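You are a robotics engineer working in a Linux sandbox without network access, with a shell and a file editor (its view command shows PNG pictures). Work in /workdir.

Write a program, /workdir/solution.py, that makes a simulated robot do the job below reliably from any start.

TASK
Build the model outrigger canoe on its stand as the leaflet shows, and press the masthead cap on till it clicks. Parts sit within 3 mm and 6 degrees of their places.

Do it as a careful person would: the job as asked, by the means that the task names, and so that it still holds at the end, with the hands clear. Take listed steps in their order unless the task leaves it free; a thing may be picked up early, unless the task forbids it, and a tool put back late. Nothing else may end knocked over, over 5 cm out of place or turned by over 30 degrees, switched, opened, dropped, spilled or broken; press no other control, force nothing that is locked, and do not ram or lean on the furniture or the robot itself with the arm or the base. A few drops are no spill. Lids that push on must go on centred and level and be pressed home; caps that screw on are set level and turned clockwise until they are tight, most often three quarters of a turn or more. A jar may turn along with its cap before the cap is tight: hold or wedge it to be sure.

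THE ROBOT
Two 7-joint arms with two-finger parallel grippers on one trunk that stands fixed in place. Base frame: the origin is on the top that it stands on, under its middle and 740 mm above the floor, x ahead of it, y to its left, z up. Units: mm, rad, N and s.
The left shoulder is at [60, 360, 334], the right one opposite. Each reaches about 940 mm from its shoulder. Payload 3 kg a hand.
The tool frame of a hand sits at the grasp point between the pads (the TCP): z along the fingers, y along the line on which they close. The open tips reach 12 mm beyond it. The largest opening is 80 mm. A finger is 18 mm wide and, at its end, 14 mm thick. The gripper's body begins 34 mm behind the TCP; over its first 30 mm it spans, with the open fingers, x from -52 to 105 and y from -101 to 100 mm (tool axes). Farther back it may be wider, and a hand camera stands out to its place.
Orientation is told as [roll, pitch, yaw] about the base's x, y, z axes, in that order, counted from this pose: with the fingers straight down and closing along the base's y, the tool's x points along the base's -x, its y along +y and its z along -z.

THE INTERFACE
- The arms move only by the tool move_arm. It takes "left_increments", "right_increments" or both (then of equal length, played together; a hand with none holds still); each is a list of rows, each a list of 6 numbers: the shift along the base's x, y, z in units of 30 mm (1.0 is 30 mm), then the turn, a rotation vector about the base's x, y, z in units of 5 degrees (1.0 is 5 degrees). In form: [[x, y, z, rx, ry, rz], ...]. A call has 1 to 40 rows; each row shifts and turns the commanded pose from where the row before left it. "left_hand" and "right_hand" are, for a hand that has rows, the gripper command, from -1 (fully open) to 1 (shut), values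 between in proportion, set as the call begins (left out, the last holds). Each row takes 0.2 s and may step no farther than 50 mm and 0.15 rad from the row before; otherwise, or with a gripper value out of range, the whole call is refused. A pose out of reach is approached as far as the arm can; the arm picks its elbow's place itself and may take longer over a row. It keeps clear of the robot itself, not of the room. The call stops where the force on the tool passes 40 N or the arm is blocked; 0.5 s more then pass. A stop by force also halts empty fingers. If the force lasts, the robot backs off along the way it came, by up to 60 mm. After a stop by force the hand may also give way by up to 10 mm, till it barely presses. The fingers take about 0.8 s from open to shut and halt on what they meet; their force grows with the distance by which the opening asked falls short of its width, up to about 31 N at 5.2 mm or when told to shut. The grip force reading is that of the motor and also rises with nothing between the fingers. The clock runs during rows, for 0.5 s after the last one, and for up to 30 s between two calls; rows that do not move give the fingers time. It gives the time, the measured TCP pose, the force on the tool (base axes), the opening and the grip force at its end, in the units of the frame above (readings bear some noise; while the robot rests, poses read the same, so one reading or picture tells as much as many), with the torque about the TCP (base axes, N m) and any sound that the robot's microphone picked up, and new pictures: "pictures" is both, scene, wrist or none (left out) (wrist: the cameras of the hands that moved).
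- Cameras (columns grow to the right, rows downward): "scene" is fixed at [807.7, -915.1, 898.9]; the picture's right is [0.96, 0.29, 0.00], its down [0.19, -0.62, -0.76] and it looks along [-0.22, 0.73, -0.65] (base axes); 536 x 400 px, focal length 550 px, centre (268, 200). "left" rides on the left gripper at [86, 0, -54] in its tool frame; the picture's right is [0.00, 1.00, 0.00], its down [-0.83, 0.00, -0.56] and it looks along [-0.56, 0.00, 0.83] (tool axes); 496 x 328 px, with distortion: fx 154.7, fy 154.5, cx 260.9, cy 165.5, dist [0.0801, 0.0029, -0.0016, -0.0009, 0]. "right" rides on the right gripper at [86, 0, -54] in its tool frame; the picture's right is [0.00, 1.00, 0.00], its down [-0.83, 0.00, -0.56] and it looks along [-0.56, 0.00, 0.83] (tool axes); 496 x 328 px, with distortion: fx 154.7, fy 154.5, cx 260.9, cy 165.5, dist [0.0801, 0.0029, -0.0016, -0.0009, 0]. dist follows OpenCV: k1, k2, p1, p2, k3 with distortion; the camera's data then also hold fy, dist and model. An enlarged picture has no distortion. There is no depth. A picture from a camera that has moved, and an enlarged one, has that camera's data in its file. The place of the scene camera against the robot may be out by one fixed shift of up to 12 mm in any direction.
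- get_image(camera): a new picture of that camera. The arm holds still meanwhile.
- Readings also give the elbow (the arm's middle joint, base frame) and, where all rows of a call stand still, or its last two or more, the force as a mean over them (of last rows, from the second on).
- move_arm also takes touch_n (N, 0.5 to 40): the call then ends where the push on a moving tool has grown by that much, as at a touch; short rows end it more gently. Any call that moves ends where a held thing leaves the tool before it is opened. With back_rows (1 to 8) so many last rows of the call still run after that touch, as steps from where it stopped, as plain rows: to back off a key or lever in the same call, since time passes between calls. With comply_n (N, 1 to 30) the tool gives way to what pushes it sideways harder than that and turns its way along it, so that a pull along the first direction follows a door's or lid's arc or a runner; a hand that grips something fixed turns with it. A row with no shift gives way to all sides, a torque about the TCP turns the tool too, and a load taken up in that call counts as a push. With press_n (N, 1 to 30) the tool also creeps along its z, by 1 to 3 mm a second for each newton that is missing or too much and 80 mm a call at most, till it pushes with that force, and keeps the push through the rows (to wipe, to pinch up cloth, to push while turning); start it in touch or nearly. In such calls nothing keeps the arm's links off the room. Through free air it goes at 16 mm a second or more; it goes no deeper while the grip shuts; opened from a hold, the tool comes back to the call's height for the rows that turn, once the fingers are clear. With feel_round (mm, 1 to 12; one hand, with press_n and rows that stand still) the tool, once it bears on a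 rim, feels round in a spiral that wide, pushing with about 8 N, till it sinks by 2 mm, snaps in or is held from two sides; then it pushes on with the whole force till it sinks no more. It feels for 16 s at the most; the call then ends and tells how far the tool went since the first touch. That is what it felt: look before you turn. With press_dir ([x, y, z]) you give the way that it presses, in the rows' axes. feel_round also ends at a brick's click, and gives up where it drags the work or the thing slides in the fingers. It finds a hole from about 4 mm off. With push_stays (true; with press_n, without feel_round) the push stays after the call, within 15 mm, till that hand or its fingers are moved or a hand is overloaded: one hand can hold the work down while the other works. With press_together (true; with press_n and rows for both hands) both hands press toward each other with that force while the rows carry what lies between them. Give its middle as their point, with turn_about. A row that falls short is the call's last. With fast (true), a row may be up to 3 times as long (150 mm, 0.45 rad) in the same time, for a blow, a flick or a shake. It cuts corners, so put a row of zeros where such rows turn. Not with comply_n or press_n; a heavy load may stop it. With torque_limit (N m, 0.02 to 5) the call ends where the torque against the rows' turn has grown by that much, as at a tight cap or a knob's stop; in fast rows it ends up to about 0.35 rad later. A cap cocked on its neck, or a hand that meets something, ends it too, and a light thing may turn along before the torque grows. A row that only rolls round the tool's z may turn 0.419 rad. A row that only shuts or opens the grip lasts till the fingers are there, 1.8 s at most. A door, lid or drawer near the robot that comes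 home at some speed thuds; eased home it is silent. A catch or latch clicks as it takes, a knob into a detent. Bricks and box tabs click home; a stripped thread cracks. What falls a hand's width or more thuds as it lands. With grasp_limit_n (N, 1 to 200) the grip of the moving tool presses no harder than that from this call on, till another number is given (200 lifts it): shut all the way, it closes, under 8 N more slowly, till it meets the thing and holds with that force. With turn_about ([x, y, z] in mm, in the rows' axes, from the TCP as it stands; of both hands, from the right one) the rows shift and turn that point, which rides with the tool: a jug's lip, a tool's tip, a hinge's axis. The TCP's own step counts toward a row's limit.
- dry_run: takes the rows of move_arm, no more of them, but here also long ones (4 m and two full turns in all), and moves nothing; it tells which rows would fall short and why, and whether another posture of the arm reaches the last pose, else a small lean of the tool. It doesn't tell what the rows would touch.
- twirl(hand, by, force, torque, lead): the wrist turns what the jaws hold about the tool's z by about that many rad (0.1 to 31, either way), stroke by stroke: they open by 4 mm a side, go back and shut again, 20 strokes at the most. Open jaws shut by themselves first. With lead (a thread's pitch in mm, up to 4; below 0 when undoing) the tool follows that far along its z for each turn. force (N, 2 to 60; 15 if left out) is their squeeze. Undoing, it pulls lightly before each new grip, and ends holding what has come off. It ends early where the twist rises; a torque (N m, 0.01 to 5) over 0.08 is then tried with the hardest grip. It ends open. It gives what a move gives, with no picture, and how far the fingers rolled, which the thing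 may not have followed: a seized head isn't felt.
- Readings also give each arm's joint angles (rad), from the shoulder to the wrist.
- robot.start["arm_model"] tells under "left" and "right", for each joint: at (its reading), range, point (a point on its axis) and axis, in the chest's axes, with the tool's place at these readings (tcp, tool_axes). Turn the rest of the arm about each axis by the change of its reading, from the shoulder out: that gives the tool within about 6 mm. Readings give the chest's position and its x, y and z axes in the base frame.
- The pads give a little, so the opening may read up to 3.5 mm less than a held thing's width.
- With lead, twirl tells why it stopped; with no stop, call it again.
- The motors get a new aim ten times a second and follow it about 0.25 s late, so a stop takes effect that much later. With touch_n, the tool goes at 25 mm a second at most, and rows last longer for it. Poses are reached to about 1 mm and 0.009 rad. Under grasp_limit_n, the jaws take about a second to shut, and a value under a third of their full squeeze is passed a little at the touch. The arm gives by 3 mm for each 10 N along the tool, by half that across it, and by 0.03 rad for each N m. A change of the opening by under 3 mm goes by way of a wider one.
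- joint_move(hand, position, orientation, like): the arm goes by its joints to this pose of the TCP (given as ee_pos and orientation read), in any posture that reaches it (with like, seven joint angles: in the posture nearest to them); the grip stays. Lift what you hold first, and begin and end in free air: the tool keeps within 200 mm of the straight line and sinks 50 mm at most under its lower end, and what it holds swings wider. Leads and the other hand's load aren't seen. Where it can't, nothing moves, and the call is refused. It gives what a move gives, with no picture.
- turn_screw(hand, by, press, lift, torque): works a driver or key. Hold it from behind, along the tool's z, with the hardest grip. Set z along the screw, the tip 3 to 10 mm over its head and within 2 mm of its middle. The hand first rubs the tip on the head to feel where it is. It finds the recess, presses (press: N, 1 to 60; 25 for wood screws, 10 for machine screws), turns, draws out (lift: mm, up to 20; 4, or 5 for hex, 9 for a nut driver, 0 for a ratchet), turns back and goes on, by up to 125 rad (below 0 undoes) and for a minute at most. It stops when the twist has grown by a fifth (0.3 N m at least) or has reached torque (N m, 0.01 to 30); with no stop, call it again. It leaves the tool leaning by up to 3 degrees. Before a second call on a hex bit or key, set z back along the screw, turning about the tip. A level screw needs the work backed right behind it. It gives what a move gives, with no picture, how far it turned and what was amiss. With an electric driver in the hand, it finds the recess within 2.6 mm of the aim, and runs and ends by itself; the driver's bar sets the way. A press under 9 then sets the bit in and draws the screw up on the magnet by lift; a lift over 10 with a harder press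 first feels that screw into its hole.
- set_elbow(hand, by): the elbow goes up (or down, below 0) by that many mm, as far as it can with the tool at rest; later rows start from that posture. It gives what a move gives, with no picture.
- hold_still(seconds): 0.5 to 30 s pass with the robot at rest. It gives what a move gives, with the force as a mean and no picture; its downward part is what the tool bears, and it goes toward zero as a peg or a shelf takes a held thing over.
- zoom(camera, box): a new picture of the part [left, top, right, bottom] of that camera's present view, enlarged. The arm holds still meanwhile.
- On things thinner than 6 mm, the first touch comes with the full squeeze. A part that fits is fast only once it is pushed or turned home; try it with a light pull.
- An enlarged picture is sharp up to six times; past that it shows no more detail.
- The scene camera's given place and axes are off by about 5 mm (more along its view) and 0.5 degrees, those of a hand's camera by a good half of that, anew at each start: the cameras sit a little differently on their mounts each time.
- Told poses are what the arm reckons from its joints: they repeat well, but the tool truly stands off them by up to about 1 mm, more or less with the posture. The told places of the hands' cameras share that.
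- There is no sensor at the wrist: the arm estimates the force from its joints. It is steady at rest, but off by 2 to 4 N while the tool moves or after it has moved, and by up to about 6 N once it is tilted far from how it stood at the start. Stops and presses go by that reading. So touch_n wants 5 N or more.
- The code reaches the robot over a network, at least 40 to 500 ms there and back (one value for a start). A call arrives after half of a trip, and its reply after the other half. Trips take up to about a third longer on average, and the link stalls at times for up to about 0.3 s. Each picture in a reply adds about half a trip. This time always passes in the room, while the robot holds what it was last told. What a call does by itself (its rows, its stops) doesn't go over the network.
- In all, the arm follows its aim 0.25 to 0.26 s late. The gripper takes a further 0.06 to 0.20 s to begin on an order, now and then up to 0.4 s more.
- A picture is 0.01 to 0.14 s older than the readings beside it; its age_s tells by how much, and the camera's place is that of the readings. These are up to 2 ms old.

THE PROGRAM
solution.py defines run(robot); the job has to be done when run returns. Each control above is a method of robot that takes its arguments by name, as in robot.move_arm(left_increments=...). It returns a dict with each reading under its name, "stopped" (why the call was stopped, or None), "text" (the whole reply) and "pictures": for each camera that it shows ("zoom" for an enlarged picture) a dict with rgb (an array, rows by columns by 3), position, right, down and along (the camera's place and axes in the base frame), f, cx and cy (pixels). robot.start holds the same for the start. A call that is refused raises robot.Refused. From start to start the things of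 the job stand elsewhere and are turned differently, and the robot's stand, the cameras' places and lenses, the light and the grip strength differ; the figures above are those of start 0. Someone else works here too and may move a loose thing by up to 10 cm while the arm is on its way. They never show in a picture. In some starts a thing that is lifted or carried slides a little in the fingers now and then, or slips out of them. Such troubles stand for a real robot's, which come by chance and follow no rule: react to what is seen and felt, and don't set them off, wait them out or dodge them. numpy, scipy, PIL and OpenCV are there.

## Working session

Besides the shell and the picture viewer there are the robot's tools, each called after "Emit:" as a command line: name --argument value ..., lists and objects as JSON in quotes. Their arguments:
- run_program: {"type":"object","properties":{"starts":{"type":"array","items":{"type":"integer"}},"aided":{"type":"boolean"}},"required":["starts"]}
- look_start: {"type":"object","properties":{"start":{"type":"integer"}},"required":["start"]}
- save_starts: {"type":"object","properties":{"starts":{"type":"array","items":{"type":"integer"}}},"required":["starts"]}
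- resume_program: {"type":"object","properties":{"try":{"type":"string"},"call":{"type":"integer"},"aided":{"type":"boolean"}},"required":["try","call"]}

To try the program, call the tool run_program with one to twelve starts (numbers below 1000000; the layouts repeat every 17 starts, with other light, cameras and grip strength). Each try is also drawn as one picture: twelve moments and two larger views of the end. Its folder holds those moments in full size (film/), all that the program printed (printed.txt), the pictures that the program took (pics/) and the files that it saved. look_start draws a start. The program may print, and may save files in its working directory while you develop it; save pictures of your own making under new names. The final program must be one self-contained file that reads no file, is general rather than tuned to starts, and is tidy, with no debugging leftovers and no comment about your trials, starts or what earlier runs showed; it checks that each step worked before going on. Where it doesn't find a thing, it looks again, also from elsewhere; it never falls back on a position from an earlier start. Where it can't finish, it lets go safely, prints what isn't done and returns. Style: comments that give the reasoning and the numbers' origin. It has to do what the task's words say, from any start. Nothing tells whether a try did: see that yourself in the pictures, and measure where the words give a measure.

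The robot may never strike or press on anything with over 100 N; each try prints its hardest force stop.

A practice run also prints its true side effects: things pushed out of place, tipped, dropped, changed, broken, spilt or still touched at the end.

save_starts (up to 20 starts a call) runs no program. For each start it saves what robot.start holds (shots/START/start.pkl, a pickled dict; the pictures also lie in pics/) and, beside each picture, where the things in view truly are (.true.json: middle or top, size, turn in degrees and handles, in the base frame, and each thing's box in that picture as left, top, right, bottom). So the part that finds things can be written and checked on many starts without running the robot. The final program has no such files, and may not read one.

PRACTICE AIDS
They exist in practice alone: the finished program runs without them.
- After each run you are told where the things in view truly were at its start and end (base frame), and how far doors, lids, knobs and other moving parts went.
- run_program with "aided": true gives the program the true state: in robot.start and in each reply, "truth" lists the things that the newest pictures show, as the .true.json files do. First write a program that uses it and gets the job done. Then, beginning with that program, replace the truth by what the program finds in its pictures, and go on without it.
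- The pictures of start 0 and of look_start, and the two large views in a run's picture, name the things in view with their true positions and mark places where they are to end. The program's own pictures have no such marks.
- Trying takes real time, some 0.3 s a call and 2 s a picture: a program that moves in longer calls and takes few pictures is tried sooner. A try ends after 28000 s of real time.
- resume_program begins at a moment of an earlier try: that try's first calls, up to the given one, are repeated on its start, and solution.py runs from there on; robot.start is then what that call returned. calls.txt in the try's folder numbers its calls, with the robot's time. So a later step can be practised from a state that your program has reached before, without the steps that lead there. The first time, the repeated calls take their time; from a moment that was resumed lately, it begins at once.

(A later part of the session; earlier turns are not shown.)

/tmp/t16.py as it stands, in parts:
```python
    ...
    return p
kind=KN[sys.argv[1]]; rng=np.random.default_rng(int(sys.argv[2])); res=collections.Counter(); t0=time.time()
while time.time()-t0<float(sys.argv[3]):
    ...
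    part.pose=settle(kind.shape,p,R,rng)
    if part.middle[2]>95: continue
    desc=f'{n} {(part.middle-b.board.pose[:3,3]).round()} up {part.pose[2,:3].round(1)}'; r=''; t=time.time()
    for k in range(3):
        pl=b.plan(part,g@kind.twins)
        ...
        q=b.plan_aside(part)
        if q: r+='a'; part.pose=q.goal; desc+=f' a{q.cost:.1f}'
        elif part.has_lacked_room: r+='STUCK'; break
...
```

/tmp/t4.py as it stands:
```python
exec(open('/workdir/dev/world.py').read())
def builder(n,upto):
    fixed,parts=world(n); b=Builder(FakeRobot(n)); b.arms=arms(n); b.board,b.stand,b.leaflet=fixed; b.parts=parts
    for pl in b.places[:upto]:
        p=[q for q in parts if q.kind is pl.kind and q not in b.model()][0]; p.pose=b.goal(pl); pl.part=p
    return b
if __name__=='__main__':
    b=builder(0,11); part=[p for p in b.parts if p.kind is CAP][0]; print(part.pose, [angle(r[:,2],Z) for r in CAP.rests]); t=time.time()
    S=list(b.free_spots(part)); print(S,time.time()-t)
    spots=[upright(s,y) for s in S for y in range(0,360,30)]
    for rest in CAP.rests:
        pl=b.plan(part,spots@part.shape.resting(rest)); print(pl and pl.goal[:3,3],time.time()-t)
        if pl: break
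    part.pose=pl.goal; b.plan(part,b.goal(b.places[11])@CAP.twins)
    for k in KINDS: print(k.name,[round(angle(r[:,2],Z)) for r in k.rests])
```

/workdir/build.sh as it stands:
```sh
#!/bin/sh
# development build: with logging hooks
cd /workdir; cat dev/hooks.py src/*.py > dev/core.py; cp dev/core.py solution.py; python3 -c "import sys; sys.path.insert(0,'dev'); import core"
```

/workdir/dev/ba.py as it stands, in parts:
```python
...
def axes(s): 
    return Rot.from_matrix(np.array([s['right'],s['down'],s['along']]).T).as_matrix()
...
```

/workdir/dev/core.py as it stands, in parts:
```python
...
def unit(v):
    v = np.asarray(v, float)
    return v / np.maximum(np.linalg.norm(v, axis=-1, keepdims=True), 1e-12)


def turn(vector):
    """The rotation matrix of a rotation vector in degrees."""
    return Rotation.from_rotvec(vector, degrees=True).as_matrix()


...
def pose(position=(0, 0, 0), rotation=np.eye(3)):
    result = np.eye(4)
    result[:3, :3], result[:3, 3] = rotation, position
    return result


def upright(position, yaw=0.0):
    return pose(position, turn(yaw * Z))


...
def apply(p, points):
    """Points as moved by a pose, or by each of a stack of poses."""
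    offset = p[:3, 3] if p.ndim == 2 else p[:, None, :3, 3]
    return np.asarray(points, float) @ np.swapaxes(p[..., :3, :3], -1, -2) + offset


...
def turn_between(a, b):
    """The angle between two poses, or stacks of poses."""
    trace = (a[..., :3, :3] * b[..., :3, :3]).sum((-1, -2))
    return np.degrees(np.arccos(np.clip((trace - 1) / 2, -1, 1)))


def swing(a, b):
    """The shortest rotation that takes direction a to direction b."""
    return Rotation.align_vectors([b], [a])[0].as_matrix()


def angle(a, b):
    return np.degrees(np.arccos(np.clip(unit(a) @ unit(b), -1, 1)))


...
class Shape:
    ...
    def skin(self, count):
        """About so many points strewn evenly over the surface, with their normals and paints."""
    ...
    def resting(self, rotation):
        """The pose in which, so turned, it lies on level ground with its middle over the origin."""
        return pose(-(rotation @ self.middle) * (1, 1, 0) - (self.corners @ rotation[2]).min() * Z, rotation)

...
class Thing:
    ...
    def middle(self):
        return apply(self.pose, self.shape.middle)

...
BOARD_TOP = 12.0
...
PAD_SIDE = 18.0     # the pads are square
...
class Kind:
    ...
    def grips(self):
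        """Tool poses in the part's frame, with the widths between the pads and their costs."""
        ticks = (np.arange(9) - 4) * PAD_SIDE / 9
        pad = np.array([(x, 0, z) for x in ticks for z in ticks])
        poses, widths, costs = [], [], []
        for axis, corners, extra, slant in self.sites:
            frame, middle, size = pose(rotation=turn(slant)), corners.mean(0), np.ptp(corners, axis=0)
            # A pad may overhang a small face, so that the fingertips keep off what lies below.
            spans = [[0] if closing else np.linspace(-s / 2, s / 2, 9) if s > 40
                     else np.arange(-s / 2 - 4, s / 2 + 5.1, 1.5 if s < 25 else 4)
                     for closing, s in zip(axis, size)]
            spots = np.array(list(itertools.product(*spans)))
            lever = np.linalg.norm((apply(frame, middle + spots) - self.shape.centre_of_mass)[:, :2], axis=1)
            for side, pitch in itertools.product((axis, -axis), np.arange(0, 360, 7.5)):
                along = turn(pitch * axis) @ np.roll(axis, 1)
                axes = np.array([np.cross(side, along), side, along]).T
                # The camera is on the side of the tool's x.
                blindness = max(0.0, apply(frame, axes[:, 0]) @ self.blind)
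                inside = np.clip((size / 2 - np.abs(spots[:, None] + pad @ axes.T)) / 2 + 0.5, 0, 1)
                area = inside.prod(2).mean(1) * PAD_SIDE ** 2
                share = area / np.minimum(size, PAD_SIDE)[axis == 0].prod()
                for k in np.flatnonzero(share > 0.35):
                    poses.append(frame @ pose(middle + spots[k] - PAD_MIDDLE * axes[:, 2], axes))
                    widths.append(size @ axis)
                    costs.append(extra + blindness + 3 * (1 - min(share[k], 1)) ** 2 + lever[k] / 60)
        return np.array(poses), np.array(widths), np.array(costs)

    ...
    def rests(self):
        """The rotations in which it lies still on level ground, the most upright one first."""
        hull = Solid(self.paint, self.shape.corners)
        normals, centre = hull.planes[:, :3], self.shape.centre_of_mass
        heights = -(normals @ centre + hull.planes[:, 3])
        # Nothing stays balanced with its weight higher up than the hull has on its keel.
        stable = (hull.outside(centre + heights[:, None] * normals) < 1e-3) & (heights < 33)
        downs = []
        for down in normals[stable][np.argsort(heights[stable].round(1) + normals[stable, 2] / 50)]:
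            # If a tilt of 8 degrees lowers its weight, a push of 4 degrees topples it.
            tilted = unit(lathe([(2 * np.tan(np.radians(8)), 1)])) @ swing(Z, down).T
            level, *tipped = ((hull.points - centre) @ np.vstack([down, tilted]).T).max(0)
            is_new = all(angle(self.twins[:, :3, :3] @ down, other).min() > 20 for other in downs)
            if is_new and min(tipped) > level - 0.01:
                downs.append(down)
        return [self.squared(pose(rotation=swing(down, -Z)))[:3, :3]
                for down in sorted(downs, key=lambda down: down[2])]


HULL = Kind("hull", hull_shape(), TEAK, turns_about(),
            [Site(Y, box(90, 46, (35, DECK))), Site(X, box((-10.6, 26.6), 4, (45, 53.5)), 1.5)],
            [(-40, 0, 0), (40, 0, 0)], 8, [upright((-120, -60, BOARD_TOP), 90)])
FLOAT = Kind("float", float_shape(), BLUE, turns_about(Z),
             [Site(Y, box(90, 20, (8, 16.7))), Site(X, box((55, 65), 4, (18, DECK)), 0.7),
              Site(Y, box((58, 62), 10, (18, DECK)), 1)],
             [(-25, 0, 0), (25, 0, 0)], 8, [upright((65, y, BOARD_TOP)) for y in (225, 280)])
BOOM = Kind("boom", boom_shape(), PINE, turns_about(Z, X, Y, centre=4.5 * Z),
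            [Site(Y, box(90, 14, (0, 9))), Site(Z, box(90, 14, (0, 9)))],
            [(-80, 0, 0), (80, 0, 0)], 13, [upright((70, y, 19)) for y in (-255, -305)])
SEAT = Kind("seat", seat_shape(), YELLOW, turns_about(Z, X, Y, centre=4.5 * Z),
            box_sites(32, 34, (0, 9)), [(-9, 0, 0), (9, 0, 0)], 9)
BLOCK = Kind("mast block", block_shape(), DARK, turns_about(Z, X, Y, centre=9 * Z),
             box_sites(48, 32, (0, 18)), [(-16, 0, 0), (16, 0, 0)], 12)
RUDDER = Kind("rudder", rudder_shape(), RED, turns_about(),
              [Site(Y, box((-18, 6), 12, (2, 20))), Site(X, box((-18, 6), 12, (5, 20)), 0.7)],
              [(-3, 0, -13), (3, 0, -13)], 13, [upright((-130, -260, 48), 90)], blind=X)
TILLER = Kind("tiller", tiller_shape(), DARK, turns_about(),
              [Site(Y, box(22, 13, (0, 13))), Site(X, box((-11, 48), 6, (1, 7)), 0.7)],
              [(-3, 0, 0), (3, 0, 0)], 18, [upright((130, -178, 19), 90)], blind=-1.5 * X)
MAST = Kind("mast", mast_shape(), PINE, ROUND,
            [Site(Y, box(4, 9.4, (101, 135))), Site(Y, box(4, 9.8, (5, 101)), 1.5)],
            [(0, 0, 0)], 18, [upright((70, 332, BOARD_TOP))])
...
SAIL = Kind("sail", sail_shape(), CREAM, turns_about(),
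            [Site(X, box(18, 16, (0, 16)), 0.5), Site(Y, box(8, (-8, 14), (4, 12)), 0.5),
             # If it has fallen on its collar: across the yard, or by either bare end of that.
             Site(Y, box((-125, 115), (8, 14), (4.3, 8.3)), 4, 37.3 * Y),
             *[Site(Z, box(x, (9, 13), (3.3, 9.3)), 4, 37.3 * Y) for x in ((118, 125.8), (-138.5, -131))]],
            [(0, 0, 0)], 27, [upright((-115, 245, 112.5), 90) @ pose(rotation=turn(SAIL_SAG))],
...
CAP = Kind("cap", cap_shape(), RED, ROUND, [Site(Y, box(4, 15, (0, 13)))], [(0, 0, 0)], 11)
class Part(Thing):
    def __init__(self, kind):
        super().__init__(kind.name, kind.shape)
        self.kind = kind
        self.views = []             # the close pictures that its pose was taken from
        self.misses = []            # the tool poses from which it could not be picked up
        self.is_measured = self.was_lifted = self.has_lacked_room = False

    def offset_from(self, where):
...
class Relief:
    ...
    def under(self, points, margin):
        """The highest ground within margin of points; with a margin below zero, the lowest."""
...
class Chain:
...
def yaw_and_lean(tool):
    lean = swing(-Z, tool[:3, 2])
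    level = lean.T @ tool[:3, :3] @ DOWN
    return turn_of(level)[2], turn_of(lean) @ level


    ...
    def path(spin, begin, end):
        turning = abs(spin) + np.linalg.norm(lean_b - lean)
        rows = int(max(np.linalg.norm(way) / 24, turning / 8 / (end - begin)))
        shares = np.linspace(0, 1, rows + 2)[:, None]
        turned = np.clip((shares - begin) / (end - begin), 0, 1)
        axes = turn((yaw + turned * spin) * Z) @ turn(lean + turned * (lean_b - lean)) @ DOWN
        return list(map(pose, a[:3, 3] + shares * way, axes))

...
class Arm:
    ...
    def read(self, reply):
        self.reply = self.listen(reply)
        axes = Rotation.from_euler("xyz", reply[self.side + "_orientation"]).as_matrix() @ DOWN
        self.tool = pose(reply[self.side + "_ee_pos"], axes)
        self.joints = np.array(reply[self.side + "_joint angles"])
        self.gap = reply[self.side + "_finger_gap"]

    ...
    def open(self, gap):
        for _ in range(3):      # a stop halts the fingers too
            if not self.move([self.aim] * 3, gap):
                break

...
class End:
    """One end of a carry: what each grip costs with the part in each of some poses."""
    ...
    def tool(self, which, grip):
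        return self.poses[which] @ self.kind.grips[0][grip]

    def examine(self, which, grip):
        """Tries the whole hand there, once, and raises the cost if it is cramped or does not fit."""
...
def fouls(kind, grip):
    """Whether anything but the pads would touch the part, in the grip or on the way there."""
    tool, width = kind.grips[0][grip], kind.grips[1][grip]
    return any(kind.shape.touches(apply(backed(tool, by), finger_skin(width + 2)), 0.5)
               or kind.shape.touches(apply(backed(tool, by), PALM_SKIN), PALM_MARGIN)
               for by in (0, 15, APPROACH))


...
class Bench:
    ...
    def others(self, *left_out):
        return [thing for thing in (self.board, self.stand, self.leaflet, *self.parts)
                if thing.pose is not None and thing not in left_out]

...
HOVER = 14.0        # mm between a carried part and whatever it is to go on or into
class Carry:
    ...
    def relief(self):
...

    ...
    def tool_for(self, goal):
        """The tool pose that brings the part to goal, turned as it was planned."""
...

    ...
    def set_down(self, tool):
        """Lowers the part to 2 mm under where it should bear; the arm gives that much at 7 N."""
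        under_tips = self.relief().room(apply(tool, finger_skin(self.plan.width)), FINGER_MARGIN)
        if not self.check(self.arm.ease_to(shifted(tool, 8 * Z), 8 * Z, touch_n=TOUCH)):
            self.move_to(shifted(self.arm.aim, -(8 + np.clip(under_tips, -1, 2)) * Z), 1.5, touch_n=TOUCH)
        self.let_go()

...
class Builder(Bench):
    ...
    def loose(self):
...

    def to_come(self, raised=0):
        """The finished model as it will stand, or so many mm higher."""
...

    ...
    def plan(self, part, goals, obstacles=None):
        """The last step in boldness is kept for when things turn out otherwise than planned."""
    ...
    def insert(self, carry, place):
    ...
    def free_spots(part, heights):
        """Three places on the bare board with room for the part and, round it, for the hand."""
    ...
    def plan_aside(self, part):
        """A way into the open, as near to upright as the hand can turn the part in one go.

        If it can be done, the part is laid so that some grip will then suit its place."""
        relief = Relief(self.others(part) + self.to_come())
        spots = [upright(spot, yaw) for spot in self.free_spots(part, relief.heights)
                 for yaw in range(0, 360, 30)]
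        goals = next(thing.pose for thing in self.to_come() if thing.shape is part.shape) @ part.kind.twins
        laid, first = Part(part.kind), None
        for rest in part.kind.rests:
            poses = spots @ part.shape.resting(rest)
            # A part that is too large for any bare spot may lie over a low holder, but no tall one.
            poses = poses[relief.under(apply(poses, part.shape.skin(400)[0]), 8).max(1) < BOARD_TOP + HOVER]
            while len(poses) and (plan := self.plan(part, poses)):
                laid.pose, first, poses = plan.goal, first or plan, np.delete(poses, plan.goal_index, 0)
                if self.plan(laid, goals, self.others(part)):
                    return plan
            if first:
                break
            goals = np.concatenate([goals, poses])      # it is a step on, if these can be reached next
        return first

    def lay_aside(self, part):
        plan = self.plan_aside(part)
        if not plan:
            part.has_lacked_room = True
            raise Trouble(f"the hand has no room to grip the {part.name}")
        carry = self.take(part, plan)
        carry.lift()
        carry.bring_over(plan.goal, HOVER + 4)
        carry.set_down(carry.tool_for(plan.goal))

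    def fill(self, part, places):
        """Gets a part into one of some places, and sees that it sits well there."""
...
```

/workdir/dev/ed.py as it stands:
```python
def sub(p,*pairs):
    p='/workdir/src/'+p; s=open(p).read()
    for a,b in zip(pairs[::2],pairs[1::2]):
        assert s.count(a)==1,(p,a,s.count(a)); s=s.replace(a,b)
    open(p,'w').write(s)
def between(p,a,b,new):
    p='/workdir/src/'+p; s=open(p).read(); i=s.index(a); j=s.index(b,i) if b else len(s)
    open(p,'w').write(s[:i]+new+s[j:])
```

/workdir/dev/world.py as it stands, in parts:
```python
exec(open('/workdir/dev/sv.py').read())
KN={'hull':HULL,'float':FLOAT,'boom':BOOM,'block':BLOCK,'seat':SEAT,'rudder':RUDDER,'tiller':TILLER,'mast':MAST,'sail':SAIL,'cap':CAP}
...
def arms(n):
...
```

```bash
cd /workdir; grep -E '^(=====|inspect float|TROUBLE|gripped|plan .* float)' runs/024_start948/log.txt | awk '/^plan/{n++; last=$0; if(n==1) first=$0; next} {if(n){print "  ["n" plans] first: " substr(first,1,150); if(n>1) print "     last: " substr(last,1,150); n=0} print substr($0,1,120)}' | sed -n 5,60p
```

```text
inspect float 0.94 (619.6 235.0 40.1) (0.00 0.01 1.00) (-0.74 0.23 -0.17)
  [1 plans] first: plan left float cost 1.92 grip (60.0 0.00 33.0) 10.00 26.00 26.00 [-90.17 (-0.22 -0.74 0.00)] [0.07 (-0.02 -0.01 -0.00)] high 128.87 caution 1 legs 1 
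gripped 9.40 10.00 (-0.46 0.26 -0.42 -0.20 -0.44 0.03) (0.00 -1.10 -1.10)
inspect float 0.98 (688.8 9.87 52.0) (-0.01 -0.00 1.00) (0.63 -0.22 -90.7)
===== float 292.40 cpu 78 rss 390
inspect float 0.91 (518.4 397.9 29.6) (-0.01 0.07 1.00) (-1.77 -4.61 -119.2)
  [1 plans] first: plan left float cost 1.38 grip (33.8 0.00 22.0) 20.00 36.00 36.00 [60.70 (-2.55 3.20 0.00)] [-90.23 (0.04 -0.00 0.00)] high 195.58 caution 1 legs 1 1 
gripped 19.30 20.00 (0.62 0.79 0.06 -0.03 -0.12 0.01) (0.40 -0.20 -0.10)
TROUBLE the float has slipped out of the fingers
inspect float 0.90 (467.6 10.9 21.6) (-1.00 -0.09 0.00) (71.2 -65.6 -65.4)
inspect float 0.94 (468.0 10.7 21.8) (-1.00 -0.09 0.00) (71.2 -65.6 -65.4)
===== float 382.80 cpu 84 rss 390
inspect float 0.91 (466.8 10.3 22.3) (-1.00 -0.09 0.04) (70.2 -63.9 -66.8)
  [11 plans] first: plan left float cost 1.91 grip (60.0 4.50 34.0) 10.00 26.00 26.00 [-174.99 (-0.38 -2.18 -0.00)] [-120.00 (0.00 -0.00 0.00)] high 53.56 caution 1 legs 
     last: plan left float cost 3.73 grip (60.0 6.88 32.2) 10.00 26.00 26.00 [5.14 (0.41 39.7 0.00)] [-30.00 (0.00 37.5 0.00)] high 102.00 caution 1 legs 1 1 tri
gripped 8.60 10.00 (0.75 0.02 -0.22 -0.04 -0.42 -0.12) (1.00 -0.90 -0.40)
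TROUBLE no grip on the float suited its place, so it was laid down anew
===== float 450.20 cpu 102 rss 403
inspect float 0.88 (465.7 -170.3 19.9) (-0.49 -0.85 -0.19) (98.1 -26.4 -21.1)
  [12 plans] first: plan right float cost 1.86 grip (60.0 7.47 29.6) 10.00 26.00 26.00 [60.32 (-0.49 -3.20 -0.00)] [60.00 (0.00 7.50 0.00)] high 55.47 caution 1 legs 1 1 
     last: plan right float cost 2.21 grip (60.0 8.97 30.4) 10.00 26.00 26.00 [60.38 (-0.49 -18.2 -0.00)] [180.00 (0.00 -7.50 -0.00)] high 93.75 caution 0.60 leg
gripped 8.80 10.00 (0.17 -0.17 -0.12 -0.28 -0.26 0.00) (-0.10 1.90 -0.30)
TROUBLE no grip on the float suited its place, so it was laid down anew
===== float 551.30 cpu 132 rss 425
inspect float 0.84 (466.9 -168.0 20.1) (-0.49 -0.85 -0.18) (97.9 -26.6 -21.6)
  [12 plans] first: plan right float cost 1.86 grip (60.0 7.47 29.6) 10.00 26.00 26.00 [59.92 (-0.33 -3.03 -0.00)] [60.00 (0.00 7.50 0.00)] high 55.47 caution 1 legs 1 1 
     last: plan right float cost 2.20 grip (60.0 8.97 30.4) 10.00 26.00 26.00 [59.96 (-0.34 -18.0 -0.00)] [180.00 (0.00 -7.50 -0.00)] high 93.99 caution 0.60 leg
gripped 8.80 10.00 (0.11 -0.50 0.45 0.37 -0.01 0.01) (-0.20 1.30 -0.30)
TROUBLE no grip on the float suited its place, so it was laid down anew
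===== float 623.10 cpu 164 rss 425
inspect float 0.88 (466.6 -167.7 20.2) (-0.50 -0.85 -0.18) (97.8 -26.9 -22.2)
  [12 plans] first: plan right float cost 1.86 grip (60.0 7.47 29.6) 10.00 26.00 26.00 [59.30 (-0.11 -3.01 -0.00)] [60.00 (0.00 7.50 0.00)] high 55.47 caution 1 legs 1 1 
     last: plan right float cost 2.20 grip (60.0 8.97 30.4) 10.00 26.00 26.00 [59.31 (-0.11 -18.0 -0.00)] [180.00 (0.00 -7.50 -0.00)] high 94.19 caution 0.60 leg
gripped 8.80 10.00 (-0.66 -0.28 -0.50 -0.18 -0.01 0.06) (-0.80 1.10 -0.60)
TROUBLE no grip on the float suited its place, so it was laid down anew
===== float 690.30 cpu 192 rss 425
inspect float 0.89 (466.1 -168.6 20.2) (-0.48 -0.86 -0.18) (98.1 -25.6 -21.6)
  [10 plans] first: plan right float cost 1.86 grip (60.0 7.47 29.6) 10.00 26.00 26.00 [60.57 (0.18 -3.04 -0.00)] [60.00 (0.00 7.50 0.00)] high 55.47 caution 1 legs 1 1 t
     last: plan right float cost 2.20 grip (60.0 8.97 30.4) 10.00 26.00 26.00 [60.55 (0.18 -18.0 0.00)] [180.00 (0.00 -7.50 -0.00)] high 94.46 caution 0.60 legs 
gripped 8.60 10.00 (-0.58 -0.21 -1.13 0.31 0.56 0.38) (-0.40 0.80 -1.30)
TROUBLE no grip on the float suited its place, so it was laid down anew
===== float 775.70 cpu 218 rss 425
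inspect float 0.84 (467.2 -168.4 19.8) (-0.49 -0.86 -0.16) (96.5 -25.6 -21.8)
  [10 plans] first: plan right float cost 1.84 grip (60.0 7.47 29.6) 10.00 26.00 26.00 [60.34 (-0.03 -1.52 -0.00)] [60.00 (0.00 7.50 0.00)] high 55.47 caution 1 legs 1 1 
     last: plan left float cost 3.04 grip (60.0 8.90 34.8) 10.00 26.00 26.00 [-119.65 (0.03 24.0 0.00)] [30.00 (-0.00 15.0 0.00)] high 131.77 caution 1 legs 1 1 
gripped 8.80 10.00 (0.55 0.12 -0.20 0.04 -0.53 0.02) (-0.90 1.50 0.60)
TROUBLE no grip on the float suited its place, so it was laid down anew
===== float 846.20 cpu 247 rss 425
inspect float 0.91 (467.1 -167.8 20.6) (-0.50 -0.86 -0.14) (95.7 -25.6 -22.2)
  [12 plans] first: plan right float cost 1.83 grip (60.0 5.97 29.6) 10.00 26.00 26.00 [59.99 (0.03 -0.71 0.00)] [60.00 (0.00 7.50 0.00)] high 53.97 caution 1 legs 1 1 tr
     last: plan right float cost 2.17 grip (60.0 8.97 30.4) 10.00 26.00 26.00 [59.98 (0.03 -15.7 0.00)] [180.00 (0.00 -7.50 -0.00)] high 94.11 caution 0.60 legs 
gripped 8.80 10.00 (0.86 0.16 -0.04 -0.19 0.24 -0.27) (-0.90 2.00 -1.30)
TROUBLE no grip on the float suited its place, so it was laid down anew
```

```bash
cd /workdir && grep -v '^  guess' runs/024_start1797/log.txt | grep -v -E '^(seated|sits|review|model|   #|  eased)' | awk '/seat/{f=1} f' | grep -n -E 'seat|TROUBLE|!|gripped|=====' | cut -c1-200 | head -n 24; echo; grep -v '^  guess' runs/024_start1069/log.txt | grep -B4 -A4 TROUBLE | cut -c1-200; echo;  grep -v '^  guess' runs/024_start1674/log.txt | grep -B4 -A6 TROUBLE | cut -c1-200
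```

```text
1:leads seat [[0.49 (322.8 -286.1 4.50)]]
5:plan right seat cost 0.52 grip (0.00 -1.00 14.0) 32.00 48.00 48.00 [-145.17 (-0.00 0.00 -0.00)] [-145.17 (-0.00 0.00 -0.00)] high 52.00 caution 1 legs 2 1 tries 2 13
7:===== hull 86.00 cpu 54 rss 371
11:gripped 45.20 46.00 (0.01 0.15 0.07 -0.04 0.15 -0.12) (-2.00 0.10 -0.90)
15:   ! 177.30 stopped in row 6 (right hand): the force on the tool changed by as much as was asked; the commanded pose now l None
20:   ! 196.50 stopped in row 7 (right hand): the force on the tool changed by as much as was asked; the commanded pose now l None
22:   ! 201.00 stopped in row 3 (right hand): it sank and bears again, or is held from two sides; the commanded pose is now t None
27:===== float 216.80 cpu 75 rss 371
31:gripped 9.20 10.00 (0.45 0.04 -0.10 -0.03 -0.14 0.38) (-0.80 0.90 0.10)
39:===== float 302.50 cpu 78 rss 372
43:gripped 19.10 20.00 (-0.34 -0.34 0.50 -0.01 -0.30 -0.30) (0.30 0.90 1.00)
51:===== boom 379.30 cpu 82 rss 381
55:gripped 13.00 14.00 (0.02 0.55 -0.16 -0.10 -0.06 -0.26) (0.30 1.30 0.80)
63:===== boom 455.60 cpu 86 rss 381
67:gripped 13.30 14.00 (-0.05 0.15 1.01 0.30 0.31 -0.05) (0.50 -0.60 0.80)
75:===== seat 534.90 cpu 91 rss 389
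76:inspect seat 0.98 (322.2 -286.5 5.63) (-0.01 -0.00 1.00) (0.35 -0.34 -56.8)
77:plan right seat cost 3.08 grip (-3.72 3.50 17.0) 46.19 62.19 53.19 [79.93 (-0.42 7.28 0.00)] [46.49 (-0.01 7.54 0.00)] high 111.43 caution 1 legs 2 2 tries 6 308
78:plan right seat cost 1.75 grip (0.00 11.4 15.5) 32.00 48.00 48.00 [-146.77 (0.13 7.96 0.00)] [-150.00 (0.00 7.50 -0.00)] high 90.56 caution 1 legs 2 2 tries 10 66
79:plan right seat cost 0.32 grip (-0.00 0.00 14.0) 34.00 50.00 50.00 [120.00 (-0.00 -0.00 0.00)] [89.71 (0.00 0.04 0.00)] high 103.03 caution 1 legs 1 1 tries 1 7
81:gripped 30.80 32.00 (0.17 -0.18 -0.36 -0.25 0.39 0.32) (-1.30 0.90 -0.40)
83:TROUBLE carrying the seat was stopped: short by 263 mm and 3 degrees
84:TROUBLE carrying the seat was stopped: short by 66 mm and 1 degrees
85:   ! 591.50 stopped in row 16 (right hand): the force on the tool changed by as much as was asked; the commanded pose now  None

seated float 0.96 264 (0.09 -0.10 -0.02 0.02 -0.03 -0.10)
sits boom 0.69 0.27 (0.04 -0.68 -0.13 -0.26 0.04 0.03)
seated boom 0.98 362 (-0.03 -0.63 -0.08 0.00 0.00 0.02)
===== seat 609.90 cpu 98 rss 405
TROUBLE the right arm did not arrive: short by 85 mm and 0 degrees
inspect seat 0.96 (339.1 -311.9 4.47) (-0.00 0.00 1.00) (-0.01 -0.10 -86.5)
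   # 46 inspect
plan right seat cost 1.27 grip (0.78 0.00 15.4) 34.00 50.00 50.00 [-86.44 (0.06 14.9 0.00)] [-90.61 (0.04 15.0 0.00)] high 104.54 caution 1 legs 2 1 tries 6 76
ready 0.97 305 (-0.09 0.12 -0.19 -0.05 -0.32 -0.01)

seated boom 0.98 368 (0.15 0.64 -0.02 -0.00 0.00 -0.03)
===== seat 570.40 cpu 86 rss 394
inspect seat 0.80 (272.3 -267.1 5.73) (0.01 0.01 -1.00) (-163.3 74.7 -0.25)
   # 45 inspect
TROUBLE the hand has no room to grip the seat
===== seat 595.20 cpu 99 rss 429
inspect seat 0.82 (272.4 -267.3 5.79) (0.00 0.00 -1.00) (-163.5 74.7 -0.21)
   # 46 inspect
plan right seat cost 6.05 grip (3.88 -3.65 16.4) 46.19 62.19 52.19 [-92.29 (0.22 37.7 -0.00)] [-133.53 (0.01 37.5 0.00)] high 114.25 caution 0.60 legs 2 1 tries 6 224
ready 0.97 233 (0.15 -0.22 -0.82 0.08 0.58 -0.04)
   # 47 ready
```

```bash
cd /workdir && awk '$2>=555 && $2<=640' runs/024_start1797/calls.txt | awk '{printf "%s:%s:%s ", $1,$2, substr($4,1,1)} END {print ""}'; awk '$2>=605 && $2<=635' runs/024_start1069/calls.txt | awk '{printf "%s:%s:%s ", $1,$2, substr($4,1,1)} END {print ""}'; cat > solution.py <<'EOF'
def run(robot):
    s = robot.start
    print([(k, v) for k, v in s.items() if ("right" in k and "torque" not in k and "force" not in k) or k == "stopped"])
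    print(s["arm_model"]["right"]["range"] if "arm_model" in s else "")
EOF
cat > /tmp/e5.py <<'EOF'
import sys; sys.path.insert(0,'/workdir/dev')
from ed import sub, between
sub('22_parts.py','''                for down in sorted(downs, key=lambda down: down[2])]
''','''                for down in sorted(downs, key=lambda down: down[2])]

    @functools.cached_property
    def lays(self):
        """Sets of poses in which it may be let go on level ground, the most upright ones first."""
        def height(tilt):
            return apply(self.shape.resting(turn(tilt) @ self.rests[0]), self.shape.centre_of_mass)[2]

        # So near the ground the hand turns a part by 90 degrees at most. But one that would take 18
        # degrees to topple rights itself from 11, and softly, if its weight sinks by a few mm only.
        leaning = [turn(11 * axis) @ self.rests[0] for axis in (X, Y, -X, -Y)
                   if height(17 * axis) < height(18 * axis) < height(0 * axis) + 5]
        sets = [self.rests[:1], leaning] + [[rest] for rest in self.rests[1:]]
        return [[self.shape.resting(rotation) for rotation in rotations] for rotations in sets if rotations]
''','''        self.misses = []            # the tool poses from which it could not be picked up
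''','''        self.misses = []            # the tool poses from which it could not be picked up
        self.laid = []              # the poses in which it has been laid aside
''')
between('70_build.py','''        for rest in part.kind.rests:
            poses = spots @''','''            while len(poses) and''','''        for lays in part.kind.lays:
            poses = np.concatenate([spots @ lay for lay in lays])
            # A part that is too large for any bare spot may lie over a low holder, but no tall one.
            poses = poses[relief.under(apply(poses, part.shape.skin(400)[0]), 8).max(1) < BOARD_TOP + HOVER]
            for before in part.laid:        # what has not helped once will not help now
                is_near = np.linalg.norm((poses - before)[:, :3, 3], axis=1) < 40
                poses = poses[~is_near | (turn_between(poses, before) > 5)]
''')
sub('70_build.py','''        carry.set_down(carry.tool_for(plan.goal))
''','''        carry.set_down(carry.tool_for(plan.goal))
        part.laid.append(plan.goal)
''')
sub('65_carry.py','''"""Lowers the part to 2 mm under where it should bear; the arm gives that much at 7 N."""''','''"""Lowers the part to where it should bear, and 1 mm more for the error in that."""''','np.clip(under_tips, -1, 2)','np.clip(under_tips, -1, 1)')
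EOF
python3 /tmp/e5.py; cat dev/hooks.py src/*.py > dev/core.py; sed -n '/def plan_aside/,/def lay_aside/p' src/70_build.py
```

```text
351:557.6:m 352:558.7:h 353:558.8:z 354:570.4:m 355:571.5:h 356:571.6:z 357:573.1:m 358:574.3:m 359:575.5:m 360:576.7:m 361:578.5:m 362:580.5:m 363:581.6:h 364:581.7:z 365:583.5:m 366:584.5:h 367:585.6:h 368:586.7:m 369:587.8:h 370:591.5:m 371:592.6:h 372:593.4:m 373:594.8:m 374:596.8:m 375:597.7:m 376:601.0:m 377:609.5:m 378:610.9:m 379:612.0:h 380:612.1:z 381:617.6:m 382:618.7:h 383:618.8:z 384:623.0:m 385:624.1:h 386:624.2:z 387:625.6:m 388:626.8:m 389:628.0:m 390:629.1:m 391:630.9:m 392:632.7:m 393:633.8:h 394:633.9:z 395:639.0:m 396:640.0:h 
345:608.6:m 346:609.9:h 347:610.1:z 348:617.2:m 349:618.7:j 350:627.4:m 
    def plan_aside(self, part):
        """A way into the open, as near to upright as the hand can turn the part in one go.

        If it can be done, the part is laid so that some grip will then suit its place."""
        relief = Relief(self.others(part) + self.to_come())
        spots = [upright(spot, yaw) for spot in self.free_spots(part, relief.heights)
                 for yaw in range(0, 360, 30)]
        goals = next(thing.pose for thing in self.to_come() if thing.shape is part.shape) @ part.kind.twins
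        laid, first = Part(part.kind), None
        for lays in part.kind.lays:
            poses = np.concatenate([spots @ lay for lay in lays])
            # A part that is too large for any bare spot may lie over a low holder, but no tall one.
            poses = poses[relief.under(apply(poses, part.shape.skin(400)[0]), 8).max(1) < BOARD_TOP + HOVER]
            for before in part.laid:        # what has not helped once will not help now
                is_near = np.linalg.norm((poses - before)[:, :3, 3], axis=1) < 40
                poses = poses[~is_near | (turn_between(poses, before) > 5)]
            while len(poses) and (plan := self.plan(part, poses)):
                laid.pose, first, poses = plan.goal, first or plan, np.delete(poses, plan.goal_index, 0)
                if self.plan(laid, goals, self.others(part)):
                    return plan
            if first:
                break
            goals = np.concatenate([goals, poses])      # it is a step on, if these can be reached next
        return first

    def lay_aside(self, part):
```

Emit:
resume_program --try "024_start1797" --call 365 --aided true

```text
start 1797: the program ran to its end; ended at 583 s after 0 calls; force stops 0; side effects: canoe seat is still touched; picture: runs/025_start1797/film.png
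truly, at the start (base frame, mm): canoe hull middle [435.0, -47.0, 42.0], turned 90.0 degrees; outrigger float middle [620.0, 235.0, 41.0], turned 180.0 degrees; cross boom middle [625.0, -245.0, 24.0], turned 180.0 degrees; outrigger float middle [682.0, 417.0, 30.0], turned 104.0 degrees; cross boom middle [625.0, -295.0, 24.0], turned 180.0 degrees; mast block middle [581.0, -191.0, 21.0], turned -48.0 degrees; stern seat middle [322.0, -287.0, 5.0], turned -57.0 degrees; canoe rudder middle [425.0, -265.0, 51.0], turned 90.0 degrees; canoe tiller middle [685.0, -150.0, 26.0], turned 90.0 degrees; canoe mast middle [625.0, 342.0, 93.0], turned 90.0 degrees; lateen sail middle [437.0, 255.0, 112.0], turned 90.0 degrees; masthead cap middle [595.0, 397.0, 9.0], turned 152.0 degrees; model stand middle [610.0, 10.0, 33.0], turned 90.0 degrees; canoe work board middle [555.0, 10.0, 66.0], turned 90.0 degrees
truly, at the end (base frame, mm): canoe hull middle [610.0, 13.0, 54.0], turned 90.0 degrees; outrigger float middle [689.0, 10.0, 53.0], turned -90.0 degrees; cross boom middle [610.0, -50.0, 73.0], turned 180.0 degrees; outrigger float middle [529.0, 10.0, 53.0], turned -90.0 degrees; cross boom middle [610.0, 71.0, 73.0], turned -180.0 degrees; mast block middle [581.0, -191.0, 21.0], turned -48.0 degrees; stern seat middle [368.0, -351.0, 53.0], turned -57.0 degrees; canoe rudder middle [425.0, -265.0, 51.0], turned 90.0 degrees; canoe tiller middle [685.0, -150.0, 26.0], turned 90.0 degrees; canoe mast middle [625.0, 342.0, 93.0], turned 90.0 degrees; lateen sail middle [437.0, 255.0, 112.0], turned 90.0 degrees; masthead cap middle [595.0, 397.0, 9.0], turned 152.0 degrees; canoe leaflet middle [249.0, 19.0, 133.0], turned 88.0 degrees; canoe work board middle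 [555.0, 10.0, 66.0], turned 90.0 degrees; model stand middle [610.0, 10.0, 33.0], turned 90.0 degrees
[('stopped', None), ('right_ee_pos', [358.3, -357.7, 64.8]), ('right_orientation', [0.002, 0.138, -2.571]), ('right_finger_gap', 30.8), ('right_joint angles', [2.026, -0.199, -2.421, 2.909, -1.401, 0.017, -2.721]), ('right_elbow', [163.0, -447.1, 632.2]), ('right hand out of reach, approached as far as the arm can', "row 5 (row 5: the arm would meet the robot's body; short by 9.0 mm and 0.0 rad)"), ("right joints allow a turn about the tool's z of", [5.411, -0.349])]
[[-2.86234, 2.86234], [-1.72788, 1.72788], [-2.86234, 2.86234], [0.10472, 3.03687], [-2.86234, 2.86234], [-0.57596, 3.12414], [-3.64774, 2.07694]]
```

```bash
cd /workdir && sed -i 's/part.pose=q.goal; desc/part.laid.append(q.goal); part.pose=flop(q.goal); desc/; s/for k in range(3):/for k in range(6):/' /tmp/t16.py && python3 - <<'EOF'
s=open('/tmp/t16.py').read()
s=s.replace("kind=KN[sys.argv[1]]","""def flop(p):
    up=p[:3,:3]@kind.rests[0][2]
    if angle(up,Z)<13: R=swing(up,Z)@p[:3,:3]
    elif kind is FLOAT: R=turn(-10*unit(np.cross(p[:3,2],Z)))@p[:3,:3]
    else: return p
    return pose(apply(p,kind.shape.middle)*(1,1,0)+12*Z)@kind.shape.resting(R)
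kind=KN[sys.argv[1]]""")
s=s.replace("    if part.middle[2]>95: continue","    if part.middle[2]>95: continue\n    if kind is FLOAT and abs(part.pose[2,2])<.05 and abs(part.middle[2]-22)<1: part.pose=flop(part.pose)\n    if kind is FLOAT and part.pose[2,2]>.9: continue")
open('/tmp/t16.py','w').write(s)
EOF
(timeout 550 python3 /tmp/t16.py float 1 300 v > /tmp/o1.txt 2>&1 &) ; timeout 550 python3 /tmp/t16.py float 2 300 2>&1 | tail -n 10; sleep 30; tail -n 22 /tmp/o1.txt
```

```text
13 [ 41. 263.  32.] up [0.  1.  0.1] STUCK 5
9 [111. 109.  54.] up [ 0.4  0.9 -0.3] STUCK 5
15 [ 60. 132.  68.] up [-0.6  0.5 -0.6] STUCK 7
10 [86. 71. 65.] up [ 0.3  0.6 -0.8] STUCK 4
16 [ 52. 182.  33.] up [0.1 1.  0. ] STUCK 5
2 [177.  21.  27.] up [-0.3  0.9 -0.3] STUCK 10
4 [ 80. 304.  26.] up [-0.1  1.  -0.2] STUCK 6
14 [104.  53.  63.] up [ 0.4  0.9 -0.3] a2.3 a2.2 a1.9 a2.1 a3.5 a3.2 aaaaaa 48
16 [103. 120.  31.] up [-0.   1.  -0.1] a2.3 a2.2 a2.0 a2.0 a3.5 a3.2 aaaaaa 39
[('STUCK', 8), ('aaaaSTUCK', 1), ('aaaaaa', 4), ('aok', 11), ('ok', 10)]
4 [ 81. 142.  77.] up [-0.5 -0.6  0.6] 2.8 ok 0
1 [127.   9.  65.] up [-0.5  0.   0.9] 1.7 ok 1
10 [ 84. 211.  33.] up [ 0.2  1.  -0. ] a2.1 a2.2 a1.9 a2.0 a3.5 a3.6 aaaaaa 30
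15 [ 76. 185.  32.] up [-0.  -0.8  0.5] a3.5 1.4 aok 7
14 [ 46. 289.  40.] up [-0.  1. -0.] a3.6 1.1 aok 5
11 [68. 78. 78.] up [0. 1. 0.] 3.6 ok 1
4 [ 24. 233.  46.] up [0.2 0.7 0.7] 2.9 ok 1
1 [ 41. 385.  14.] up [ 0.1  1.  -0.2] a4.1 2.4 aok 7
10 [102. 170.  33.] up [ 0.1  1.  -0. ] a2.0 a2.2 a1.9 a2.0 a3.5 a3.6 aaaaaa 25
15 [134. -10.  34.] up [-0.  1. -0.] STUCK 13
1 [ 47. 389.  30.] up [-0.1 -0.5  0.9] 2.3 ok 0
4 [104.  22.  65.] up [ 0.4  0.9 -0.2] a4.1 1.4 aok 3
10 [122. 122.  63.] up [-0.5  0.1  0.9] 1.7 ok 1
11 [121.  73.  43.] up [ 0.  -0.9  0.5] 2.9 ok 0
5 [179. 297.  20.] up [-0.   1.  -0.2] a2.3 a2.0 a2.0 a2.0 a2.0 a2.2 aaaaaa 37
2 [109.  19.  57.] up [-0.4  0.9 -0.3] STUCK 12
15 [74. 35. 78.] up [-0.  1.  0.] 4.4 ok 2
2 [ 84. 190.  20.] up [-0.   1.  -0.2] a2.0 a2.2 a2.1 a2.8 a3.4 a3.2 aaaaaa 51
7 [ 83. 109.  80.] up [ 0.2  1.  -0.1] 4.1 ok 1
12 [113.  59.  57.] up [ 0.3  0.9 -0.4] a2.3 a2.3 a2.9 aaaSTUCK 19
5 [142. 203.  20.] up [ 0.   1.  -0.2] a1.9 a2.0 a2.0 a2.1 a2.0 a2.0 aaaaaa 56
[('STUCK', 2), ('aaaSTUCK', 1), ('aaaaaa', 5), ('aok', 9), ('ok', 11)]
```

```bash
cd /workdir && cat > /tmp/f2.py <<'EOF'
exec(open('/tmp/t4.py').read().split("if __name__")[0])
core.log=lambda *a:None
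n=int(sys.argv[1]); b=builder(n,2); part=[p for p in b.loose() if p.kind is FLOAT][0]; part.has_lacked_room=True
relief=Relief(b.others(part)+b.to_come()); S=list(b.free_spots(part,relief.heights)); print(np.array(S)-b.board.pose[:3,3], b.board.pose[:3,3])
spots=[upright(s,y) for s in S for y in range(0,360,30)]
fit=lambda P:P[relief.under(apply(P,part.shape.skin(400)[0]),8).max(1)<26]
G=fit(np.concatenate([spots@l for L in FLOAT.lays[:2] for l in L])); print(len(G))
down=FLOAT.shape.resting(turn(100*X))
R=Relief(b.others(part)); B=b.board.pose[:3,3]
for s in S+[B+(0,-460,0),B+(0,460,0)]:
    row=''
    for y in range(0,360,30):
        part.pose=upright(s,y)@down
        if not len(fit(part.pose[None])): row+='   x '; continue
        t=time.time(); q=b.plan(part,G); row+=f' {q.arm.side[0]}{yaw_and_lean(q.origin@q.grip)[1][1]:+3.0f}' if q else '   . '
    print((np.array(s)-B)[:2].round(),row,flush=True)
EOF
(timeout 560 python3 /tmp/f2.py 10 > /tmp/o1.txt 2>&1 &) ; timeout 560 python3 /tmp/f2.py 5 2>&1 | tail -n 10; sleep 5; tail /tmp/o1.txt
```

```text
[[ -37.  184.   12.]
 [ -42.  282.   12.]
 [-114. -160.   12.]] [ 555. -140.    0.]
61
[-37. 184.]    x    x    .    .    x    x    x    .    .    x    .    x 
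[-42. 282.]    x    x    .    .    .    x    x    x    .    .    .    x 
[-114. -160.]    .    .    .    x    .    .    .    .    x    .    .    . 
[   0. -460.]    .    .    .    .    .    .    .    .    .    .    .    . 
[  0. 460.]    .    .    .    .    .    .    .    .    .    .    .    . 
[[ -74. -180.   12.]
 [ -37.  184.   12.]
 [ -42.  282.   12.]] [555. -40.   0.]
55
[ -74. -180.]    .    .    x    .    .    x    .    .    .    .    x    . 
[-37. 184.]    x    x    .    .    x    x    x    .    .    x    .    x 
[-42. 282.]    x    x    .    .    .    x    x    x    .    .    .    x 
[   0. -460.]    .    .    .    .    .    .    .    .    .    .    .    . 
[  0. 460.]    .    .    .    .    .    .    .    .    .    .    .    . 
```

```bash
cd /workdir && cat > /tmp/f3.py <<'EOF'
exec(open('/tmp/t4.py').read().split("if __name__")[0])
core.log=lambda *a:None
b=builder(5,2); arm=b.arms[0]; R=Relief([])
kind=KN[sys.argv[1]]
g,w,c=kind.grips
def ok(p):
    e=End(arm,kind,(upright((550,100,0),0)@p)[None],R); k=np.flatnonzero(np.isfinite(e.costs[0])&(np.abs(g[:,0,1])>.9)&(g[:,0,1]>0))
    out={}
    for i in k:
        lean=round(yaw_and_lean(e.tool(0,i))[1][1]); pitch=round(np.degrees(np.arctan2(g[i,1,2],-g[i,2,2])),1)
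        if fouls(kind,i): continue
        e.examine(0,i)
        if np.isfinite(e.costs[0,i]): out[i]=(float(pitch),lean)
    return out
P={a:ok(kind.shape.resting(turn(a*X))) for a in (100,90,-90,-100,0,11,-11)}
for a,o in P.items(): s=sorted(set(o.values())); print(a,s[0],s[-1])
for a in (100,90,-90,-100):
    for u in (0,11,-11): print(a,u,sorted(collections.Counter((P[a][i][1],P[u][i][1]) for i in P[a] if i in P[u]).items()))
EOF
timeout 560 python3 /tmp/f3.py float 2>&1 | tail -n 20
```

```text
100 (-120.0, -20) (-67.5, 32)
90 (-120.0, -30) (-37.5, 52)
-90 (60.0, -30) (142.5, 53)
-100 (75.0, -25) (120.0, 20)
0 (-45.0, -45) (75.0, 75)
11 (-52.5, -42) (67.5, 79)
-11 (-30.0, -41) (90.0, 79)
100 0 []
100 11 []
100 -11 []
90 0 [((52, -38), 4)]
90 11 [((38, -42), 5), ((45, -34), 8), ((52, -27), 4)]
90 -11 []
-90 0 [((-30, 60), 9), ((-22, 68), 12), ((-15, 75), 6)]
-90 11 [((-30, 71), 5), ((-22, 79), 3)]
-90 -11 [((-30, 49), 9), ((-22, 57), 15), ((-15, 64), 15), ((-7, 72), 12), ((0, 79), 5)]
-100 0 []
-100 11 []
-100 -11 [((-25, 64), 1)]
```

```bash
cd /workdir && cat > /tmp/e6.py <<'EOF'
import sys; sys.path.insert(0,'/workdir/dev')
from ed import sub, between
sub('22_parts.py','''                     else np.arange(-s / 2 - 4, s / 2 + 5.1, 1.5 if s < 25 else 4)
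''','''                     else np.arange(-s / 2 - 4, s / 2 + 5.1, 1.5 if s < 25 else 4) if s > 4
                     else np.arange(-s / 2 - 7, s / 2 + 7.1, 1.5)
''','''                for k in np.flatnonzero(share > 0.35):
''','''                # A pad's side has to lap 4 mm over the face, and its corner 5 mm.
                lap = size / 2 + np.abs(axes[:, ::2]).sum(1) * PAD_SIDE / 2 - np.abs(spots)
                for k in np.flatnonzero((share > 0.35) & (lap[:, axis == 0].min(1) > (4.9 if pitch % 90 else 3.9))):
''')
EOF
python3 /tmp/e6.py; python3 -c "
import sys; sys.path.insert(0,'dev')
from core import *
print([len(k.grips[0]) for k in (HULL,FLOAT,BOOM,SEAT,BLOCK,RUDDER,TILLER,MAST,SAIL,CAP)])"; ./build.sh; python3 -c "
import sys; sys.path.insert(0,'dev')
from core import *
print([len(k.grips[0]) for k in (HULL,FLOAT,BOOM,SEAT,BLOCK,RUDDER,TILLER,MAST,SAIL,CAP)])"; timeout 560 python3 /tmp/f3.py float 2>&1 | tail -n 20
```

```text
[20832, 23616, 21672, 31544, 35128, 37912, 31056, 16376, 57544, 12352]
[22784, 26272, 21672, 33440, 37368, 37912, 31056, 19816, 61288, 14432]
100 (-127.5, -28) (-52.5, 48)
90 (-120.0, -30) (-37.5, 52)
-90 (60.0, -30) (142.5, 53)
-100 (75.0, -25) (142.5, 43)
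0 (-45.0, -45) (75.0, 75)
11 (-52.5, -42) (67.5, 79)
-11 (-30.0, -41) (90.0, 79)
100 0 []
100 11 [((48, -42), 1)]
100 -11 []
90 0 [((52, -38), 11)]
90 11 [((38, -42), 8), ((45, -34), 15), ((52, -27), 11)]
90 -11 []
-90 0 [((-30, 60), 16), ((-22, 68), 15), ((-15, 75), 7)]
-90 11 [((-30, 71), 7), ((-22, 79), 3)]
-90 -11 [((-30, 49), 16), ((-22, 57), 19), ((-15, 64), 19), ((-7, 72), 12), ((0, 79), 5)]
-100 0 []
-100 11 []
-100 -11 [((-25, 64), 4)]
```

```bash
cd /workdir && grep -E '^(inspect float|TROUBLE)' runs/024_start2144/log.txt | head -6 | cut -c1-100; echo; grep -h -A3 -E 'FORCED DROP float|float has slipped' runs/0[12]*/log.txt | grep -c . ; for f in runs/0[12]*/log.txt; do grep -v '^  guess' $f | grep -E 'float has slipped|^inspect float' | awk -v f=$f '/slipped/{s=1;next} s&&$3>0.8{print f,$0; s=0}' | cut -c1-120; done; (timeout 500 python3 - <<'EOF' 2>&1 | tail -n 8
import sys; sys.argv=['',10]
exec(open('/tmp/f2.py').read().replace('turn(100*X)','turn(90*X)'))
EOF
)
```

```text
inspect float 0.94 (646.7 308.4 9.68) (-0.68 0.73 0.02) (39.8 -101.2 -103.1)
TROUBLE no grip on the float suited its place, so it was laid down anew
inspect float 0.85 (446.3 -94.5 23.9) (0.86 -0.49 0.11) (75.4 43.6 48.9)
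TROUBLE no grip on the float suited its place, so it was laid down anew
inspect float 0.97 (483.9 -318.4 39.9) (-0.01 -0.01 1.00) (0.62 -0.14 -30.0)
inspect float 0.97 (530.3 -140.1 52.0) (0.01 -0.00 1.00) (0.53 0.22 90.1)

29
runs/020_start15/log.txt inspect float 0.95 (675.1 188.9 40.4) (0.01 0.01 1.00) (0.31 0.82 142.9)
runs/020_start16/log.txt inspect float 0.95 (601.4 10.4 32.5) (-0.97 -0.06 -0.24) (81.5 -76.2 -59.8)
runs/021_start11/log.txt inspect float 0.94 (559.4 271.7 32.2) (-0.04 0.95 0.29) (3.20 -106.1 -143.9)
runs/021_start7/log.txt inspect float 0.95 (615.1 7.50 52.1) (-0.00 0.00 1.00) (-0.30 -0.08 90.7)
runs/024_start948/log.txt inspect float 0.90 (467.6 10.9 21.6) (-1.00 -0.09 0.00) (71.2 -65.6 -65.4)
 [ -37.  184.   12.]
 [ -42.  282.   12.]] [555. -40.   0.]
55
[ -74. -180.]  r-22   .    x  r+38 r+38   x    .    .  l+45 r+38   x  r-22
[-37. 184.]    x    x  l-30   .    x    x    x    .    .    x    .    x 
[-42. 282.]    x    x  l+38 r-15   .    x    x    x    .    .    .    x 
[   0. -460.]    .  r-22 r-22 r+45 r+45 r+45 r+45 r+38 r-22 r-15 r-22 r-22
[  0. 460.]  l+38   .  l+52   .  l-30   .    .  l-30   .    .  l+52 l+45
```

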